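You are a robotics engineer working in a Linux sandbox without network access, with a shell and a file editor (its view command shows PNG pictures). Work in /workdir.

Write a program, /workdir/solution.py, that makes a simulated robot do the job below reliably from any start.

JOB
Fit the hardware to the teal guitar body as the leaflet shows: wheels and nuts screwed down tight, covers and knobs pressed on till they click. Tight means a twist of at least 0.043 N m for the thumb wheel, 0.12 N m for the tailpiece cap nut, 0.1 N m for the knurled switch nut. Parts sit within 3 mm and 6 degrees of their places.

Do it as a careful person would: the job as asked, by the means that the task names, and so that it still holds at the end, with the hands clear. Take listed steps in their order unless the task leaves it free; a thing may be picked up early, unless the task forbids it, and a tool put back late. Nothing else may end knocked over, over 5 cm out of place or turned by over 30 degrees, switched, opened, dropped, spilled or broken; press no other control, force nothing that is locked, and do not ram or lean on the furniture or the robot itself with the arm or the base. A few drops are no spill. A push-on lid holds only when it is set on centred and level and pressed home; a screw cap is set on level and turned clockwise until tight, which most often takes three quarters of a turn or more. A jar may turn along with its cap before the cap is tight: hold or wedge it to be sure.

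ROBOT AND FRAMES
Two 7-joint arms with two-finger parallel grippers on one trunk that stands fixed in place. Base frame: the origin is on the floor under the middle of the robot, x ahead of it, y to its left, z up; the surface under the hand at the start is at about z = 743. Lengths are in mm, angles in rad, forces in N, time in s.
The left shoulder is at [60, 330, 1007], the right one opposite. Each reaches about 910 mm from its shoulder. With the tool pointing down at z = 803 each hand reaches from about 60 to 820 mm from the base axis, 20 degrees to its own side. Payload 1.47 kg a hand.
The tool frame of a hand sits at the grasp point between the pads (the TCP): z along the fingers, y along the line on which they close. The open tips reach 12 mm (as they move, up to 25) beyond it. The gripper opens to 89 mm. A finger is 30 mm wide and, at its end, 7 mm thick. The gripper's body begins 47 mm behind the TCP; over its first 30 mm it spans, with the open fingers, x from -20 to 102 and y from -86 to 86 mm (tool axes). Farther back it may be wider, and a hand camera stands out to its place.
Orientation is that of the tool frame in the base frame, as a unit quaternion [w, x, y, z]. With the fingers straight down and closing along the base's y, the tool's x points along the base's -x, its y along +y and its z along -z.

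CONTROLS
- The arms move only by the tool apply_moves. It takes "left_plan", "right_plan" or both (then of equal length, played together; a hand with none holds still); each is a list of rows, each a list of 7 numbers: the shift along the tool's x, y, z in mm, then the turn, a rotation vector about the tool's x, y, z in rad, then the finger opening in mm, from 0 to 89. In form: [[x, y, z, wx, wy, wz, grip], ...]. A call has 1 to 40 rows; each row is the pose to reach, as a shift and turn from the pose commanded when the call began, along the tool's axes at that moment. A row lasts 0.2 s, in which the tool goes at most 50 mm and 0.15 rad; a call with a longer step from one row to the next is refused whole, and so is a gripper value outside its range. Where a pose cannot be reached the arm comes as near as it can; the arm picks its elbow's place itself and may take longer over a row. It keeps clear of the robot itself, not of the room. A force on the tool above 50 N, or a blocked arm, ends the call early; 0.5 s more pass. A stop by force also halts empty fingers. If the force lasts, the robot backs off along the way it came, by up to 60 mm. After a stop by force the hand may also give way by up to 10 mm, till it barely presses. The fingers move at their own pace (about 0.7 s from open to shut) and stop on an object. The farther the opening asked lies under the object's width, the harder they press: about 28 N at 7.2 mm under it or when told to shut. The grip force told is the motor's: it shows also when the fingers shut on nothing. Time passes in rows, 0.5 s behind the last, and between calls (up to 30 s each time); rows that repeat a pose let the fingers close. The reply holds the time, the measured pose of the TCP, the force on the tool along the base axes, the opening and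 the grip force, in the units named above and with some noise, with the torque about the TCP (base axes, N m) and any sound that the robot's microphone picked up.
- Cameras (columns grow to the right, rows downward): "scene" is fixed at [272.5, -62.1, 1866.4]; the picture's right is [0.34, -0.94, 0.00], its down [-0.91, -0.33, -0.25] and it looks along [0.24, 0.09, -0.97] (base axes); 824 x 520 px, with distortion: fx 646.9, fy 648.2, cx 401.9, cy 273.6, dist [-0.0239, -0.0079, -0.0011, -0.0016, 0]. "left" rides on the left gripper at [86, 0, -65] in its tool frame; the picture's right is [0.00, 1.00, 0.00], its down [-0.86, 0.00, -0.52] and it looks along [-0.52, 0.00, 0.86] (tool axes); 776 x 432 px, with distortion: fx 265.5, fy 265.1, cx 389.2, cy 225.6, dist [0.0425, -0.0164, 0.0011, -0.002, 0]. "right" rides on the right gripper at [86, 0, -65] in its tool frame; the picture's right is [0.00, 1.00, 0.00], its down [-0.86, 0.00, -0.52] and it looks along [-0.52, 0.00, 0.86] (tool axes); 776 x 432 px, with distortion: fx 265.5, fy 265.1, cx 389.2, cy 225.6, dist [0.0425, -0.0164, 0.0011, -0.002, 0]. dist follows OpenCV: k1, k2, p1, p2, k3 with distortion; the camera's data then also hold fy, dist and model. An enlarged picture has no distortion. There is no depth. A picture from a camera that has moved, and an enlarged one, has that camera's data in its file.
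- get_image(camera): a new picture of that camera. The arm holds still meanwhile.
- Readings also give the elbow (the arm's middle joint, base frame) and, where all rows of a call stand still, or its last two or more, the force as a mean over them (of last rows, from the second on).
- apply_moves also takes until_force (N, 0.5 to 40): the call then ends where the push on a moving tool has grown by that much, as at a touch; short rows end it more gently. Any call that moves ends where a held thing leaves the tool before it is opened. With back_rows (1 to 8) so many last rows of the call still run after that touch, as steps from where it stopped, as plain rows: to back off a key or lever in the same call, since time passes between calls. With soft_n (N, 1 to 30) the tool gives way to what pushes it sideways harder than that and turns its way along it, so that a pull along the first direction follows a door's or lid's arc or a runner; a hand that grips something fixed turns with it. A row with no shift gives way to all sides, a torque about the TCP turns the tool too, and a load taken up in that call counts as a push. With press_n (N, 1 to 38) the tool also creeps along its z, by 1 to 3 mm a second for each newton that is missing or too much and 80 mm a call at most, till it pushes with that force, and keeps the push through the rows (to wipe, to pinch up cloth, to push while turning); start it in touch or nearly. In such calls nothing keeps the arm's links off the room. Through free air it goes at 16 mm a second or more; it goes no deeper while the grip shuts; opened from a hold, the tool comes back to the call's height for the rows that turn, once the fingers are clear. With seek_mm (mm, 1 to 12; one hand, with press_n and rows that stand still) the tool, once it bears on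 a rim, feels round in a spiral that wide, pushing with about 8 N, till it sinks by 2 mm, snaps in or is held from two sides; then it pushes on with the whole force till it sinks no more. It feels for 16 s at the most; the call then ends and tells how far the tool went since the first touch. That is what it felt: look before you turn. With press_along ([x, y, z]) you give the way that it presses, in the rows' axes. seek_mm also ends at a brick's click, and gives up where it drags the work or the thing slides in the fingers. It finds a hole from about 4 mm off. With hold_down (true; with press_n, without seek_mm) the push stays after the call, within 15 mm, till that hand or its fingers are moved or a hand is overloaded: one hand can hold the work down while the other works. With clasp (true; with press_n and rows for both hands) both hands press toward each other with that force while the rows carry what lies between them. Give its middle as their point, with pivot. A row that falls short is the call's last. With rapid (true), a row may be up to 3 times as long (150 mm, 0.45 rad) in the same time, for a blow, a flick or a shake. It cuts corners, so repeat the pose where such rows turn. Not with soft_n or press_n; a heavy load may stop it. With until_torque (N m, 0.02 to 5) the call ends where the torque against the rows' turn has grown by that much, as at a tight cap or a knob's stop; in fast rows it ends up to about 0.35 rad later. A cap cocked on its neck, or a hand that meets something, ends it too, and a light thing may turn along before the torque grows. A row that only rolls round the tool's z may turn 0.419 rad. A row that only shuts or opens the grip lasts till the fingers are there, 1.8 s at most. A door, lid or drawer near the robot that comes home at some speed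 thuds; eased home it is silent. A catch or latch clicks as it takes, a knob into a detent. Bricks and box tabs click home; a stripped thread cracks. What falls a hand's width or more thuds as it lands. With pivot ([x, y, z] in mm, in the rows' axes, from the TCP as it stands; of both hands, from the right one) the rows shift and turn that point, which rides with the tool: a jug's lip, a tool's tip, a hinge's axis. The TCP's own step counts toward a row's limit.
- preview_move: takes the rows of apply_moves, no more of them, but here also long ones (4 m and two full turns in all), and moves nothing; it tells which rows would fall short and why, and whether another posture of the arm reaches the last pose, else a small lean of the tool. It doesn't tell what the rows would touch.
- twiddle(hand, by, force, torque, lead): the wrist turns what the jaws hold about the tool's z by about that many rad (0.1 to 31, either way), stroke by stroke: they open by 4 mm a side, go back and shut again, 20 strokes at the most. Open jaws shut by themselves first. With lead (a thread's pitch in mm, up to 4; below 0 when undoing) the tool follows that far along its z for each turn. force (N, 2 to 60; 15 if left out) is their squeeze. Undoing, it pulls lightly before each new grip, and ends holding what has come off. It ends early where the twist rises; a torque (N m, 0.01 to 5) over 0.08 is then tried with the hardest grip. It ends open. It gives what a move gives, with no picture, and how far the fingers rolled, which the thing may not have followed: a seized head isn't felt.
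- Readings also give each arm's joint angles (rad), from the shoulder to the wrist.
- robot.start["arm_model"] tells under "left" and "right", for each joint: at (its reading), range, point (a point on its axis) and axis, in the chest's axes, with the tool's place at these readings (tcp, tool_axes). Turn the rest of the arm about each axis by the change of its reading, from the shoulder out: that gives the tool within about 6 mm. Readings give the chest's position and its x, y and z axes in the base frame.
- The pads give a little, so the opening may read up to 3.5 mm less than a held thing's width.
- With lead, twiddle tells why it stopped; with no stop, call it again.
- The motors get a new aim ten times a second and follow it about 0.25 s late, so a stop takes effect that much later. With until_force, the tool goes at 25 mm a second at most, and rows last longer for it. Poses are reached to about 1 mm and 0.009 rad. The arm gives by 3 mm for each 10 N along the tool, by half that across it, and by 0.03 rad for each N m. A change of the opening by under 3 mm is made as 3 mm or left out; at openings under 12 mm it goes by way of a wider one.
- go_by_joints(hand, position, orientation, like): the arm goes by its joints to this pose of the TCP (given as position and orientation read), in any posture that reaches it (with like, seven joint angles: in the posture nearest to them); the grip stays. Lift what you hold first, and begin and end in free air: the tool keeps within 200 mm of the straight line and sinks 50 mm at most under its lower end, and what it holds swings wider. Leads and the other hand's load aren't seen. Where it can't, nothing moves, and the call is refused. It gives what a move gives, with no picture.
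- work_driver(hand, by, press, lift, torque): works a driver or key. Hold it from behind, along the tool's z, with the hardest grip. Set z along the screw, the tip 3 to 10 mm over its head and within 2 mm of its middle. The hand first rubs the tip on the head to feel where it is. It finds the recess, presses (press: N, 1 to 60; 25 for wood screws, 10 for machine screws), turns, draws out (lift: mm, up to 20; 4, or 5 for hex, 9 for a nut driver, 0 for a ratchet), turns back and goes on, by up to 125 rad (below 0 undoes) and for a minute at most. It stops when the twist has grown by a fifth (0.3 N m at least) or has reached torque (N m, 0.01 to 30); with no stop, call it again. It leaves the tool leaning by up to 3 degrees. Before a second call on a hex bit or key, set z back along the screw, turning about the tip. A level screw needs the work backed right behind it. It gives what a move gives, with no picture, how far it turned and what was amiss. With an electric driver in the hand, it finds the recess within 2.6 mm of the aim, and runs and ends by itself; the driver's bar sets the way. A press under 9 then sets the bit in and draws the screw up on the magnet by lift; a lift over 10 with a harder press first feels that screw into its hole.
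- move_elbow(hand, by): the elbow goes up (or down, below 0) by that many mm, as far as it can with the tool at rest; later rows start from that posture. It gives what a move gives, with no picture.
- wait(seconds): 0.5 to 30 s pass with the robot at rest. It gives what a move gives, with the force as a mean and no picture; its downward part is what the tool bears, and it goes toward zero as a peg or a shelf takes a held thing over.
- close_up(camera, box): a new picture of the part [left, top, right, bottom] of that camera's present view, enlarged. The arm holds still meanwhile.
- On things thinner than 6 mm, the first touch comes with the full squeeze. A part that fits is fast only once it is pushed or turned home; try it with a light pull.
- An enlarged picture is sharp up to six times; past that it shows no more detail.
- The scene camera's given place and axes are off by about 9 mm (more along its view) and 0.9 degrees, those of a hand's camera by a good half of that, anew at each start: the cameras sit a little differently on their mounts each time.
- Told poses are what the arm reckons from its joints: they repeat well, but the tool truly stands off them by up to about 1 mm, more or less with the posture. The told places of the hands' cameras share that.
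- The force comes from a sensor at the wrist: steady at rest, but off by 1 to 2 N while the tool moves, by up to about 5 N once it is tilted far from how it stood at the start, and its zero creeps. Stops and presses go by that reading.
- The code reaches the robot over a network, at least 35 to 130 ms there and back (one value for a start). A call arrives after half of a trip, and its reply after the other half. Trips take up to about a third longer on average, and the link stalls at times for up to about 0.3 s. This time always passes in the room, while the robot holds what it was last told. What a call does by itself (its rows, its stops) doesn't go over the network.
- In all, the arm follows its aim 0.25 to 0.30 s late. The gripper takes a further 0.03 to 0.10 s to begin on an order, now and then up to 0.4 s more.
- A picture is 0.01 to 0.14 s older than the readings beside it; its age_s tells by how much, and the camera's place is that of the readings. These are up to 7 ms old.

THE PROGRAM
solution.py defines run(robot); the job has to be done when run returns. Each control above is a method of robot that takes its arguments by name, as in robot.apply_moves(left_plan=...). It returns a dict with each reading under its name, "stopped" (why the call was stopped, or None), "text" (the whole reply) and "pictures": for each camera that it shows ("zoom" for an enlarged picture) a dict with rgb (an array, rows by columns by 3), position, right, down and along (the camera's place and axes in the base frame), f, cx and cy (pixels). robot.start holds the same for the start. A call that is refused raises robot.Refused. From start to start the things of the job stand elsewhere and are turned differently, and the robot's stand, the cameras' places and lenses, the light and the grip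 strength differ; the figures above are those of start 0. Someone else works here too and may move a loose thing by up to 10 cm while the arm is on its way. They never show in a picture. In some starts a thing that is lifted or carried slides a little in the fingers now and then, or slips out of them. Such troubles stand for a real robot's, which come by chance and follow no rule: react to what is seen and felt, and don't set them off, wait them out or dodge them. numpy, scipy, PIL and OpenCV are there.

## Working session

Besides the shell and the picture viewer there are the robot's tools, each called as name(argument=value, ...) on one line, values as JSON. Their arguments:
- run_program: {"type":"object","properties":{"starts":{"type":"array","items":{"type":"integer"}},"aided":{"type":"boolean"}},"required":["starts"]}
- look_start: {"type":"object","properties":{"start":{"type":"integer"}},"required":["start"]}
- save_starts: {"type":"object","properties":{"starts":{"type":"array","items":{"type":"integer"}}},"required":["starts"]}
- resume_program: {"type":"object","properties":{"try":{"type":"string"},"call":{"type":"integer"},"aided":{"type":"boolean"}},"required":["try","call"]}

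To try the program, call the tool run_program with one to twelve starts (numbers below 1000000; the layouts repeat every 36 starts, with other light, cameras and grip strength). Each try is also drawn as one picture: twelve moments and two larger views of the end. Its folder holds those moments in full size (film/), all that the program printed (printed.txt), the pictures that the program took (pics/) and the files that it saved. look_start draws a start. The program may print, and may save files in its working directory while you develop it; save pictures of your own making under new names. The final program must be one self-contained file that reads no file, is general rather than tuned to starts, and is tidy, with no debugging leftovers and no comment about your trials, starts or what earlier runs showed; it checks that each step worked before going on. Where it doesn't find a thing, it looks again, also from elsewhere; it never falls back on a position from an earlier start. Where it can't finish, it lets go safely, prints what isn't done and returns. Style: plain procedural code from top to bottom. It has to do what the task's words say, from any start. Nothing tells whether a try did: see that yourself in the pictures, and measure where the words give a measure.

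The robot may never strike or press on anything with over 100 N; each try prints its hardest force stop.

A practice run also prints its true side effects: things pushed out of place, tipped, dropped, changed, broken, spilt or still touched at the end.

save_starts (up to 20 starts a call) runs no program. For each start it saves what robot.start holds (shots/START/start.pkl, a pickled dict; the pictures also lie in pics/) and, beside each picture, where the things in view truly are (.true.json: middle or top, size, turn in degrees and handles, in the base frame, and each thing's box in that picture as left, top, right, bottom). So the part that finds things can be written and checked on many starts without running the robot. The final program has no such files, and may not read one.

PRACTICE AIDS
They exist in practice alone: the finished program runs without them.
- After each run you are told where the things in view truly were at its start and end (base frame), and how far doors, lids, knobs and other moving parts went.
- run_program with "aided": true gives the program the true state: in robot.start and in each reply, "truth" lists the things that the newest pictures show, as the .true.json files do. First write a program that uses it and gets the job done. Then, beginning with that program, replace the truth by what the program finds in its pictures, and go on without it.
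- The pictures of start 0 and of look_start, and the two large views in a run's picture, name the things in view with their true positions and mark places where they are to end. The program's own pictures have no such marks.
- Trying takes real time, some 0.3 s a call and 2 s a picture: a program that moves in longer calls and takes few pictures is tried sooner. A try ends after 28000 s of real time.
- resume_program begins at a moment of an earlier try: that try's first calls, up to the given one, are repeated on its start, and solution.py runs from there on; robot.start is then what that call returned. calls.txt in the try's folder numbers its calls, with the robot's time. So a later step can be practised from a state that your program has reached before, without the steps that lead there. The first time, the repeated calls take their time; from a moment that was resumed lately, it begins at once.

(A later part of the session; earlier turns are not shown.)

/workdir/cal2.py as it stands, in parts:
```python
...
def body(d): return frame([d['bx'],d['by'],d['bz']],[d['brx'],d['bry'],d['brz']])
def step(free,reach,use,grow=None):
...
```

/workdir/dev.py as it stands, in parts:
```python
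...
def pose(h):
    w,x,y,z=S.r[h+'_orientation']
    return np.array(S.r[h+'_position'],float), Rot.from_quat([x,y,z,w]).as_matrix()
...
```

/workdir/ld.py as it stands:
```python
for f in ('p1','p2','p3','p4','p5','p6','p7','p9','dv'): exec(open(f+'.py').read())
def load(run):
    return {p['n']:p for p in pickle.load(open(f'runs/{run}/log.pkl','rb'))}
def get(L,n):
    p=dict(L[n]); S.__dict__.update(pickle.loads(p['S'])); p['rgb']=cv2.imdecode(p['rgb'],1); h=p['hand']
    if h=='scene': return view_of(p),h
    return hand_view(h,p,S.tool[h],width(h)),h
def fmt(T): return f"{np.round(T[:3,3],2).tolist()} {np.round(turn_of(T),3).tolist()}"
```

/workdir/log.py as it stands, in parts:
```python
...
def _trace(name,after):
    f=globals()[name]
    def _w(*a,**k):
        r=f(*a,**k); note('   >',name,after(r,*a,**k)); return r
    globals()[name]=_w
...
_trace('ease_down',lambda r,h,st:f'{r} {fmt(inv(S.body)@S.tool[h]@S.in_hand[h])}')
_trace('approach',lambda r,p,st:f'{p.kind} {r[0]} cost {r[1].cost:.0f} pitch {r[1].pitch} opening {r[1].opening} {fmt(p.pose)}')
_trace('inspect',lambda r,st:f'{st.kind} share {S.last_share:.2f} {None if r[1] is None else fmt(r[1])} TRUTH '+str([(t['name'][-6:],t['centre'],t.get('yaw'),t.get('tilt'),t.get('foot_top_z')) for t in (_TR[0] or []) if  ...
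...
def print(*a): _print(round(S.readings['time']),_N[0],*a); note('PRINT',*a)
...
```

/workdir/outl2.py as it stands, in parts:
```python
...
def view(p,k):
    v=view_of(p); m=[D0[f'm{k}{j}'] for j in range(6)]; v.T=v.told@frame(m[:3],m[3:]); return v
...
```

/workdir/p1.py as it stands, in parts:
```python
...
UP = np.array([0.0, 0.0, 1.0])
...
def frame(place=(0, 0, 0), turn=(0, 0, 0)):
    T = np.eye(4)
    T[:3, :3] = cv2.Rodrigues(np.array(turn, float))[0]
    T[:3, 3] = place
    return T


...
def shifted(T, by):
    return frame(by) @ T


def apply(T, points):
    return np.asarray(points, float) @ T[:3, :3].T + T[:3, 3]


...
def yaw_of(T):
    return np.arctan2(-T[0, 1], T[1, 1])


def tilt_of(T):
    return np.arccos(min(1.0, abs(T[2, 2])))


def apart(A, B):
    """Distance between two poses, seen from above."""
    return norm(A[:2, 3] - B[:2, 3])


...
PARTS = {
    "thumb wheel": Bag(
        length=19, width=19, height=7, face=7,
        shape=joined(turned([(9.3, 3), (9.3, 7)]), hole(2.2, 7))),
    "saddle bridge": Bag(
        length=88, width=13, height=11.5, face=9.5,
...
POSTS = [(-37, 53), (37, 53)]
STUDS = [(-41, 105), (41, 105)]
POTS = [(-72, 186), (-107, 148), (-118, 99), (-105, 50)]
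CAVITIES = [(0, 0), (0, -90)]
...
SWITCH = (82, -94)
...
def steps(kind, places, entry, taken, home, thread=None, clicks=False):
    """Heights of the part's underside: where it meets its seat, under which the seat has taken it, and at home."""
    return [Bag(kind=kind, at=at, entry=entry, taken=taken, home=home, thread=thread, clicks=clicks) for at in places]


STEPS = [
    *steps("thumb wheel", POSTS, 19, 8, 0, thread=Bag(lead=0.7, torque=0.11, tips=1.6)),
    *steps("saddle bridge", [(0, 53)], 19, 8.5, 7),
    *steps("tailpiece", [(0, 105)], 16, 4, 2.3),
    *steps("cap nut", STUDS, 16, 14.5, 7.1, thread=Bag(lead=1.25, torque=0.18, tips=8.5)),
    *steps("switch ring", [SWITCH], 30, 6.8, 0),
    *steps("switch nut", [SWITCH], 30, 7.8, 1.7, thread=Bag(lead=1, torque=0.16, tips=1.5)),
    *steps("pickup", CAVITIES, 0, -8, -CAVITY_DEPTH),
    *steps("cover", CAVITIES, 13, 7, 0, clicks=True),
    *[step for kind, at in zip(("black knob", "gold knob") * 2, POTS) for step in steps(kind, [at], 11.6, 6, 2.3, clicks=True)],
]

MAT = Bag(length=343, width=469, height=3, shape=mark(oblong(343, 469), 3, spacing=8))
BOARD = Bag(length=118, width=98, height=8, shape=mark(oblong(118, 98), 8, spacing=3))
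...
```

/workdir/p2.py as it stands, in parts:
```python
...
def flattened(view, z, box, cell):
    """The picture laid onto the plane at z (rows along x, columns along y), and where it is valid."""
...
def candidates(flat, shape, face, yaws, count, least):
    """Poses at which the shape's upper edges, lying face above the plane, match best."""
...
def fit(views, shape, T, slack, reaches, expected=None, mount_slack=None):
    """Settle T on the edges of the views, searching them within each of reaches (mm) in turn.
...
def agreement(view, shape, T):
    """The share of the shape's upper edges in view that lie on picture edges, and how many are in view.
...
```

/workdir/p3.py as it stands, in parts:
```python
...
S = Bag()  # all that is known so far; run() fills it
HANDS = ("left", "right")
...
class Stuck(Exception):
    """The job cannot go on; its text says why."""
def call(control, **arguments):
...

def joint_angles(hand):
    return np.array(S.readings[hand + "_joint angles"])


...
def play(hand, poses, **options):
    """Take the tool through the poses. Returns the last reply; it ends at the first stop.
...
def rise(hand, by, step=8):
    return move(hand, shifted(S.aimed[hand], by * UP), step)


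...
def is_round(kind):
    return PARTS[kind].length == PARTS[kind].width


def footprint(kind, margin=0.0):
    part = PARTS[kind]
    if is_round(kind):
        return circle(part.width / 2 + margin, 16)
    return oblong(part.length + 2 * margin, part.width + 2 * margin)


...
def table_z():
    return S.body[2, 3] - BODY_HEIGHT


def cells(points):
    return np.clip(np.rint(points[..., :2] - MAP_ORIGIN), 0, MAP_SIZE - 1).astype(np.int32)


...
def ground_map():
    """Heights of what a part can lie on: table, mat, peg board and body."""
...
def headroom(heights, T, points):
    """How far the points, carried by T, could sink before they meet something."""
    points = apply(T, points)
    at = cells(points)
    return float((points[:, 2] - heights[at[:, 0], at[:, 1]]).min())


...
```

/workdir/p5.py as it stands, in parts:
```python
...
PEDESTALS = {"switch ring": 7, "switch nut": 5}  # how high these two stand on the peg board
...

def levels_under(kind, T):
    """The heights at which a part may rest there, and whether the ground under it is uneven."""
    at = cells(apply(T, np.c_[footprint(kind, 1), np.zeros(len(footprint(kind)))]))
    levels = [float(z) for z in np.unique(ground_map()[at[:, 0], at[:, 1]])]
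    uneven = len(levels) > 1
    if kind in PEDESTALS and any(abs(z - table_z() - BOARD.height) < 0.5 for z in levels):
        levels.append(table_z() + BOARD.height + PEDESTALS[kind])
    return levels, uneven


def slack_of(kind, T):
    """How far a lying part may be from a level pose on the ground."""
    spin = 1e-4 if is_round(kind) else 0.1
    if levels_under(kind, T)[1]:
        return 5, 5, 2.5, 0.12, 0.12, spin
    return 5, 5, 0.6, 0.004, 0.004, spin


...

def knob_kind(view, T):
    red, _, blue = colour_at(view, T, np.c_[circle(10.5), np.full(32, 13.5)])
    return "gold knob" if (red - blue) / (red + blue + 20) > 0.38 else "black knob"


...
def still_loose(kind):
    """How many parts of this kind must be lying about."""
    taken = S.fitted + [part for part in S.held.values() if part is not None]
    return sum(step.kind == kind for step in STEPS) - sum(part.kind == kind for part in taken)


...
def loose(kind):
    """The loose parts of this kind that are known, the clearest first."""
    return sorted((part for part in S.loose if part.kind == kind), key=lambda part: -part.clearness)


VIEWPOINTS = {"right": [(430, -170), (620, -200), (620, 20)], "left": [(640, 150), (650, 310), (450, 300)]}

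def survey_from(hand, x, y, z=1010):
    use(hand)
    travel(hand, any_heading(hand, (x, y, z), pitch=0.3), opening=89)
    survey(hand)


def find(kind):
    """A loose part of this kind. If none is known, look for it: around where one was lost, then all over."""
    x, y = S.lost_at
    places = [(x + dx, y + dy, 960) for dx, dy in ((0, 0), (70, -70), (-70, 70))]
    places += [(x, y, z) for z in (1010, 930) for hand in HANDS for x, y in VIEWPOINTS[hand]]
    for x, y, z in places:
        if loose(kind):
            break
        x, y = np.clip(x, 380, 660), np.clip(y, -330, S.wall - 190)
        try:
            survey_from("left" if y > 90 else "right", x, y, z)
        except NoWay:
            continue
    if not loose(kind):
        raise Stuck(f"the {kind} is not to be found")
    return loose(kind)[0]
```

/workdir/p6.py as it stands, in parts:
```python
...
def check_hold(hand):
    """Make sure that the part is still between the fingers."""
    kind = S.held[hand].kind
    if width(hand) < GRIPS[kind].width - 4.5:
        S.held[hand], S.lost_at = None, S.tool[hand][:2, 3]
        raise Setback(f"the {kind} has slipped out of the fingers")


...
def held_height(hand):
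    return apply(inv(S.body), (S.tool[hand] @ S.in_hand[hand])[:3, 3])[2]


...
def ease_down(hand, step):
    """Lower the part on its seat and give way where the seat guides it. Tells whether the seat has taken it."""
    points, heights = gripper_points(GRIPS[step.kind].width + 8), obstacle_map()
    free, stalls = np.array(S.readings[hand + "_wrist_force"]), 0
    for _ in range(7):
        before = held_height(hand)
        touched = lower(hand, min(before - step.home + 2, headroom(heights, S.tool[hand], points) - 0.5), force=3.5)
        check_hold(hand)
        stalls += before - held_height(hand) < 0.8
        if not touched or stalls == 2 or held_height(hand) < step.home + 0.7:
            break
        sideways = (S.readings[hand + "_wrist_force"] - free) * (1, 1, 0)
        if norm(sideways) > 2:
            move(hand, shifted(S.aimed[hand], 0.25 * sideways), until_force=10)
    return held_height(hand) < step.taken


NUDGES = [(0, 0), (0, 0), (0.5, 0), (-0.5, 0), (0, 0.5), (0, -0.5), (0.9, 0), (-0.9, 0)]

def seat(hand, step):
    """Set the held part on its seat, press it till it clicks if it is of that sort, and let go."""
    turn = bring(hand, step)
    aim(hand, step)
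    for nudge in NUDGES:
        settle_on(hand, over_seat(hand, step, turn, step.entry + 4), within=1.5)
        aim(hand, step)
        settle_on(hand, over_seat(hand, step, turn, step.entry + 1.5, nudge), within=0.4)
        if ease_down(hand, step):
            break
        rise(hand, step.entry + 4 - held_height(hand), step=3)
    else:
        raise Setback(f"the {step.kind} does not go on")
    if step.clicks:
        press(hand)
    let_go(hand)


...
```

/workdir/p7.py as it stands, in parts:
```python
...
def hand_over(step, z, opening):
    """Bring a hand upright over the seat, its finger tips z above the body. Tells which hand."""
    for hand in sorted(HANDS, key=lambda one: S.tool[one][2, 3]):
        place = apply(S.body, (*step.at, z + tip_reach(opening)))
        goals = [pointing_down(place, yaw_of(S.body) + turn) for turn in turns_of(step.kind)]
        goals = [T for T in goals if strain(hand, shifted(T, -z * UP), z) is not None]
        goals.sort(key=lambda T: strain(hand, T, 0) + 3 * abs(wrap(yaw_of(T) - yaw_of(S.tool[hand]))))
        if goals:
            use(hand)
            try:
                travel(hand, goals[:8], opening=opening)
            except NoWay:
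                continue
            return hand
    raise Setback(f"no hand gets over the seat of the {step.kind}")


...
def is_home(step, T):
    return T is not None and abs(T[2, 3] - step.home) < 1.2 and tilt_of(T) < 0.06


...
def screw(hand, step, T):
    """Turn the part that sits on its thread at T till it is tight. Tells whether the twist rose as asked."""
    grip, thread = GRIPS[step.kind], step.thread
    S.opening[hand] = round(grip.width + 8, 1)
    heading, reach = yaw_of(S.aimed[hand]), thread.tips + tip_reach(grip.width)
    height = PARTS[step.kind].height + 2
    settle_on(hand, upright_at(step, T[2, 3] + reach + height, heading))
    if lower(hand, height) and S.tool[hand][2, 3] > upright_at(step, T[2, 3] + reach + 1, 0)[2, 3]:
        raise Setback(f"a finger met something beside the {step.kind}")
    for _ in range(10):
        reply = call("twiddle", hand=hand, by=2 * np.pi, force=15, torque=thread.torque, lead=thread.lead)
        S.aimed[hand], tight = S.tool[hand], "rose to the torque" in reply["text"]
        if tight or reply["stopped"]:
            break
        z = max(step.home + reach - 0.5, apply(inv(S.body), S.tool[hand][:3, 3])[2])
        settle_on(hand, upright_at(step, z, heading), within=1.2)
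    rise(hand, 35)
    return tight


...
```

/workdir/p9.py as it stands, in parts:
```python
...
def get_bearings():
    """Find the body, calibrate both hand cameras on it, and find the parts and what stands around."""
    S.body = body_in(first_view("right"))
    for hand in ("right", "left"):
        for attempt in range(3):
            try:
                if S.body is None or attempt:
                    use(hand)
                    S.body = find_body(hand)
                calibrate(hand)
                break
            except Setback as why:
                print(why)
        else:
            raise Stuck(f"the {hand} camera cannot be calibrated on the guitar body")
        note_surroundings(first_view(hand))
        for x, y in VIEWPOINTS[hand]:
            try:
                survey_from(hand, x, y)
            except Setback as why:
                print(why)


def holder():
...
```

```bash
cd /workdir && python3 - <<'EOF'
s=open('p1.py').read()
a=s.index('STEPS = ['); b=s.index('MAT = ')
s=s[:a]+'''STEPS = [
    *steps("thumb wheel", POSTS, 19, 6, 0.4, thread=Bag(lead=0.7, turns=5, torque=0.11, tips=1.4)),
    *steps("saddle bridge", [(0, 53)], 19, 10, 7.7),
    *steps("tailpiece", [(0, 105)], 16, 4.5, 2.5),
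    *steps("cap nut", STUDS, 16, 16.8, 7.2, thread=Bag(lead=1.25, turns=7, torque=0.18, tips=8.5)),
    *steps("switch ring", [SWITCH], 30, 6.5, 0.2),
    *steps("switch nut", [SWITCH], 30, 9.5, 1.7, thread=Bag(lead=1, turns=6, torque=0.16, tips=1.5)),
    *steps("pickup", CAVITIES, 0, -7.5, -9.6),
    *steps("cover", CAVITIES, 13, 7, 0.3, clicks=True),
    *[step for kind, at in zip(("black knob", "gold knob") * 2, POTS) for step in steps(kind, [at], 11.6, 6, 2.3, clicks=True)],
]

'''+s[b:]
open('p1.py','w').write(s)

s=open('p5.py').read()
a=s.index('def slack_of('); b=s.index('def knob_kind(')
s=s[:a]+'''def leaning(view, kind, T, z):
    """Settle a part that may lean on a step, with its lowest point at z. None if nothing would bear it there."""
    size, spin = PARTS[kind], 1e-4 if is_round(kind) else 0.1
    T = fit([view], size.shape, T, (5, 5, 2.5, 0.15, 0.15, spin), (1.5, 1, 0.8, 0.6))
    outline = footprint(kind) / (2 if kind == "thumb wheel" else 1)
    sight = T[:3, 3] - view.camera[:3, 3]
    T = shifted(T, sight / sight[2] * (z - apply(T, np.c_[outline, np.zeros(len(outline))])[:, 2].min()))
    T = fit([view], size.shape, T, (5, 5, 0.3, 0.02, 0.02, spin), (0.8, 0.6, 0.5, 0.4))
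    gap = headroom(ground_map(), T, [(0, 0, 0)])
    return T if kind in PEDESTALS or -1.5 < gap < 1.2 + 0.6 * size.length * tilt_of(T) else None


def sightings(view, kind, near, radius):
    """The ways in which a part of this kind could lie near that pose in a close-up, as (agreement, pose)."""
    size, found = PARTS[kind], []
    yaws = [0] if is_round(kind) else yaw_of(near) + np.arange(-0.3, 0.31, 0.03)
    (x, y, _), half = near[:3, 3], radius + size.length / 2 + size.height + 4
    for z in levels_under(kind, near):
        flat = flattened(view, z, (x - half, x + half, y - half, y + half), 0.5 if is_round(kind) else 0.7)
        for _, T in candidates(flat, size.shape, size.face, yaws, 2, 0.15):
            if apart(T, near) > radius:
                continue
            if levels_under(kind, T) == [z]:
                slack = (5, 5, 0.6, 0.004, 0.004, 1e-4 if is_round(kind) else 0.1)
                T = fit([view], size.shape, T, slack, (1.5, 1, 0.8, 0.6, 0.5, 0.4))
            elif (T := leaning(view, kind, T, z)) is None:
                continue
            share, count = agreement(view, size.shape, T)
            found.append((share * min(1, count / 20), T))
    return found


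'''+s[b:]
a=s.index('def levels_under('); b=s.index('def leaning(')
s=s[:a]+'''def levels_under(kind, T):
    """The heights at which a part may rest there."""
    outline = np.r_[footprint(kind, 1), [(0, 0)]]
    at = cells(apply(T, np.c_[outline, np.zeros(len(outline))]))
    levels = [float(z) for z in np.unique(ground_map()[at[:, 0], at[:, 1]])]
    if kind in PEDESTALS and any(abs(z - table_z() - BOARD.height) < 0.5 for z in levels):
        levels.append(table_z() + BOARD.height + PEDESTALS[kind])
    return levels


'''+s[b:]
s=s.replace('''VIEWPOINTS = {"right": [(430, -170), (620, -200), (620, 20)], "left": [(640, 150), (650, 310), (450, 300)]}''','''VIEWPOINTS = {"right": [(400, -210), (620, -210), (620, 20)], "left": [(640, 150), (650, 310), (430, 300)]}
MORE_VIEWPOINTS = [(380, 130, 1010), (540, 260, 960), (380, -20, 1010), (380, -300, 1010), (540, -280, 960), (660, -100, 960)]''')
a=s.index('def find(')
s=s[:a]+'''def search(places, found):
    """Survey from one place after another, till found() says that it is enough."""
    for x, y, z in places:
        if found():
            break
        x, y = np.clip(x, 380, 660), np.clip(y, -330, S.wall - 190)
        try:
            survey_from("left" if y > 90 else "right", x, y, z)
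        except NoWay:
            continue


def find(kind):
    """A loose part of this kind. If none is known, look for it: around where one was lost, then all over."""
    x, y = S.lost_at
    places = [(x + dx, y + dy, 960) for dx, dy in ((0, 0), (70, -70), (-70, 70))]
    search(places + [(x, y, 1010) for hand in HANDS for x, y in VIEWPOINTS[hand]] + MORE_VIEWPOINTS, lambda: loose(kind))
    if not loose(kind):
        raise Stuck(f"the {kind} is not to be found")
    return loose(kind)[0]


def all_found():
    return all(len(loose(kind)) >= still_loose(kind) for kind in PARTS)
'''
open('p5.py','w').write(s)

s=open('p9.py').read()
s=s.replace('''            try:
                survey_from(hand, x, y)
            except Setback as why:
                print(why)
''','''            search([(x, y, 1010)], lambda: False)
    search(MORE_VIEWPOINTS, all_found)
''').replace('''        for x, y in VIEWPOINTS[hand]:
            search([(x, y, 1010)], lambda: False)
''','''        search([(x, y, 1010) for x, y in VIEWPOINTS[hand]], lambda: False)
''')
open('p9.py','w').write(s)

s=open('p6.py').read()
s=s.replace('''    free, stalls = np.array(S.readings[hand + "_wrist_force"]), 0''','''    free, stalls = force_on(hand), 0''')
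s=s.replace('''        if not touched or stalls == 2 or held_height(hand) < step.home + 0.7:
            break
        sideways = (S.readings[hand + "_wrist_force"] - free) * (1, 1, 0)''','''        if not touched or stalls > (held_height(hand) > step.taken) or held_height(hand) < step.home + 0.7:
            break
        sideways = (force_on(hand) - free) * (1, 1, 0)''')
s=s.replace('''NUDGES = [''','''def catch_thread(hand):
    """Give the held part a little turn clockwise and try it with a light pull. Tells whether the thread holds it."""
    start = S.aimed[hand]
    axis = frame((start @ S.in_hand[hand])[:3, 3])
    turns = [axis @ frame((0, 0, -0.5), -angle * UP) @ inv(axis) @ start for angle in np.arange(1, 6) * 0.12]
    play(hand, turns + turns[-1:], until_force=12)
    before = force_on(hand)
    rise(hand, 2.5)
    check_hold(hand)
    return force_on(hand)[2] < min(before[2], 0) - 2


NUDGES = [''')
s=s.replace("        if ease_down(hand, step):\n","        if ease_down(hand, step) and (not step.thread or catch_thread(hand)):\n")
open('p6.py','w').write(s)

s=open('p3.py').read()
s=s.replace('''def joint_angles(''','''def force_on(hand):
    return np.array(S.readings[hand + "_wrist_force"])


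def joint_angles(''')
open('p3.py','w').write(s)

s=open('p7.py').read()
s=s.replace('''    """Bring a hand upright over the seat, its finger tips z above the body. Tells which hand."""
    for hand in sorted(HANDS, key=lambda one: S.tool[one][2, 3]):''','''    """Bring a hand upright over the seat, its finger tips z above the body. Tells which hand.

    Screwing swings the elbow about, so it falls to the right hand, which is far from the wall.
    """
    for hand in ("right", "left") if step.thread else sorted(HANDS, key=lambda one: S.tool[one][2, 3]):''')
s=s.replace("abs(T[2, 3] - step.home) < 1.2 and tilt_of(T) < 0.06","abs(T[2, 3] - step.home) < (1.4 if step.thread else 2) and tilt_of(T) < 0.08")
s=s.replace("    for _ in range(10):\n        reply = call(\"twiddle\"","    for _ in range(thread.turns + 2):\n        reply = call(\"twiddle\"")
open('p7.py','w').write(s)
s=open('log.py').read()
s=s.replace("_trace('approach'","_trace('catch_thread',lambda r,h:f'{r}')\n_trace('approach'")
open('log.py','w').write(s)
EOF
cat > t11.py <<'EOF'
exec(open('ld.py').read())
L=load('025_start4')
for n in (183,185,193,195):
    v,h=get(L,n); part=min(S.loose,key=lambda p:norm(p.pose[:2,3]-(508,143)))
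    print(n,levels_under(part.kind,part.pose),[(round(s,2),fmt(T)) for s,T in sightings(v,part.kind,part.pose,10)])
EOF
python3 t11.py; sed -i 's/sub=\[\[0,1,2\].*/sub=[[3,4,5],[3,4,5],[6,7],[6,7]][s%4]/' e14.py; ./mk log.py
```

```text
183 [739.8035278320312, 742.8035278320312] [(0.84, '[508.48, 142.3, 739.97] [0.001, 0.003, 0.0]')]
185 [739.8035278320312, 742.8035278320312] [(0.86, '[508.75, 142.32, 740.18] [-0.003, -0.006, -0.0]')]
193 [739.8035278320312, 742.8035278320312] [(0.83, '[507.39, 143.06, 740.0] [0.007, -0.008, -0.0]')]
195 [739.8035278320312, 742.8035278320312] [(0.86, '[507.24, 142.77, 740.22] [-0.005, -0.007, -0.0]')]
```

```bash
cd /workdir && ls && wc -l p*.py log.py solution.py
```

```text
__pycache__
cal0.py
cal1.py
cal2.py
cal3.py
dev.py
dims.py
dv.py
e1.py
e10.py
e11.py
e12.py
e13.py
e14.py
e2.py
e3.py
e4.py
e5.py
e6.py
e7.py
e8.py
e9.py
geo.py
lay.py
ld.py
log.py
mk
outl.py
outl2.py
p1.py
p2.py
p3.py
p4.py
p5.py
p6.py
p7.py
p9.py
pics
runs
sh.py
shots
solution.py
start0
t1.py
t10.py
t11.py
t2.py
t3.py
t4.py
t5.py
t6.py
t7.py
t8.py
t9.py
tmp
tools.py
tr
   261 p1.py
   227 p2.py
   415 p3.py
   144 p4.py
   173 p5.py
   291 p6.py
    80 p7.py
   121 p9.py
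    69 log.py
  1781 solution.py
  3562 total
```

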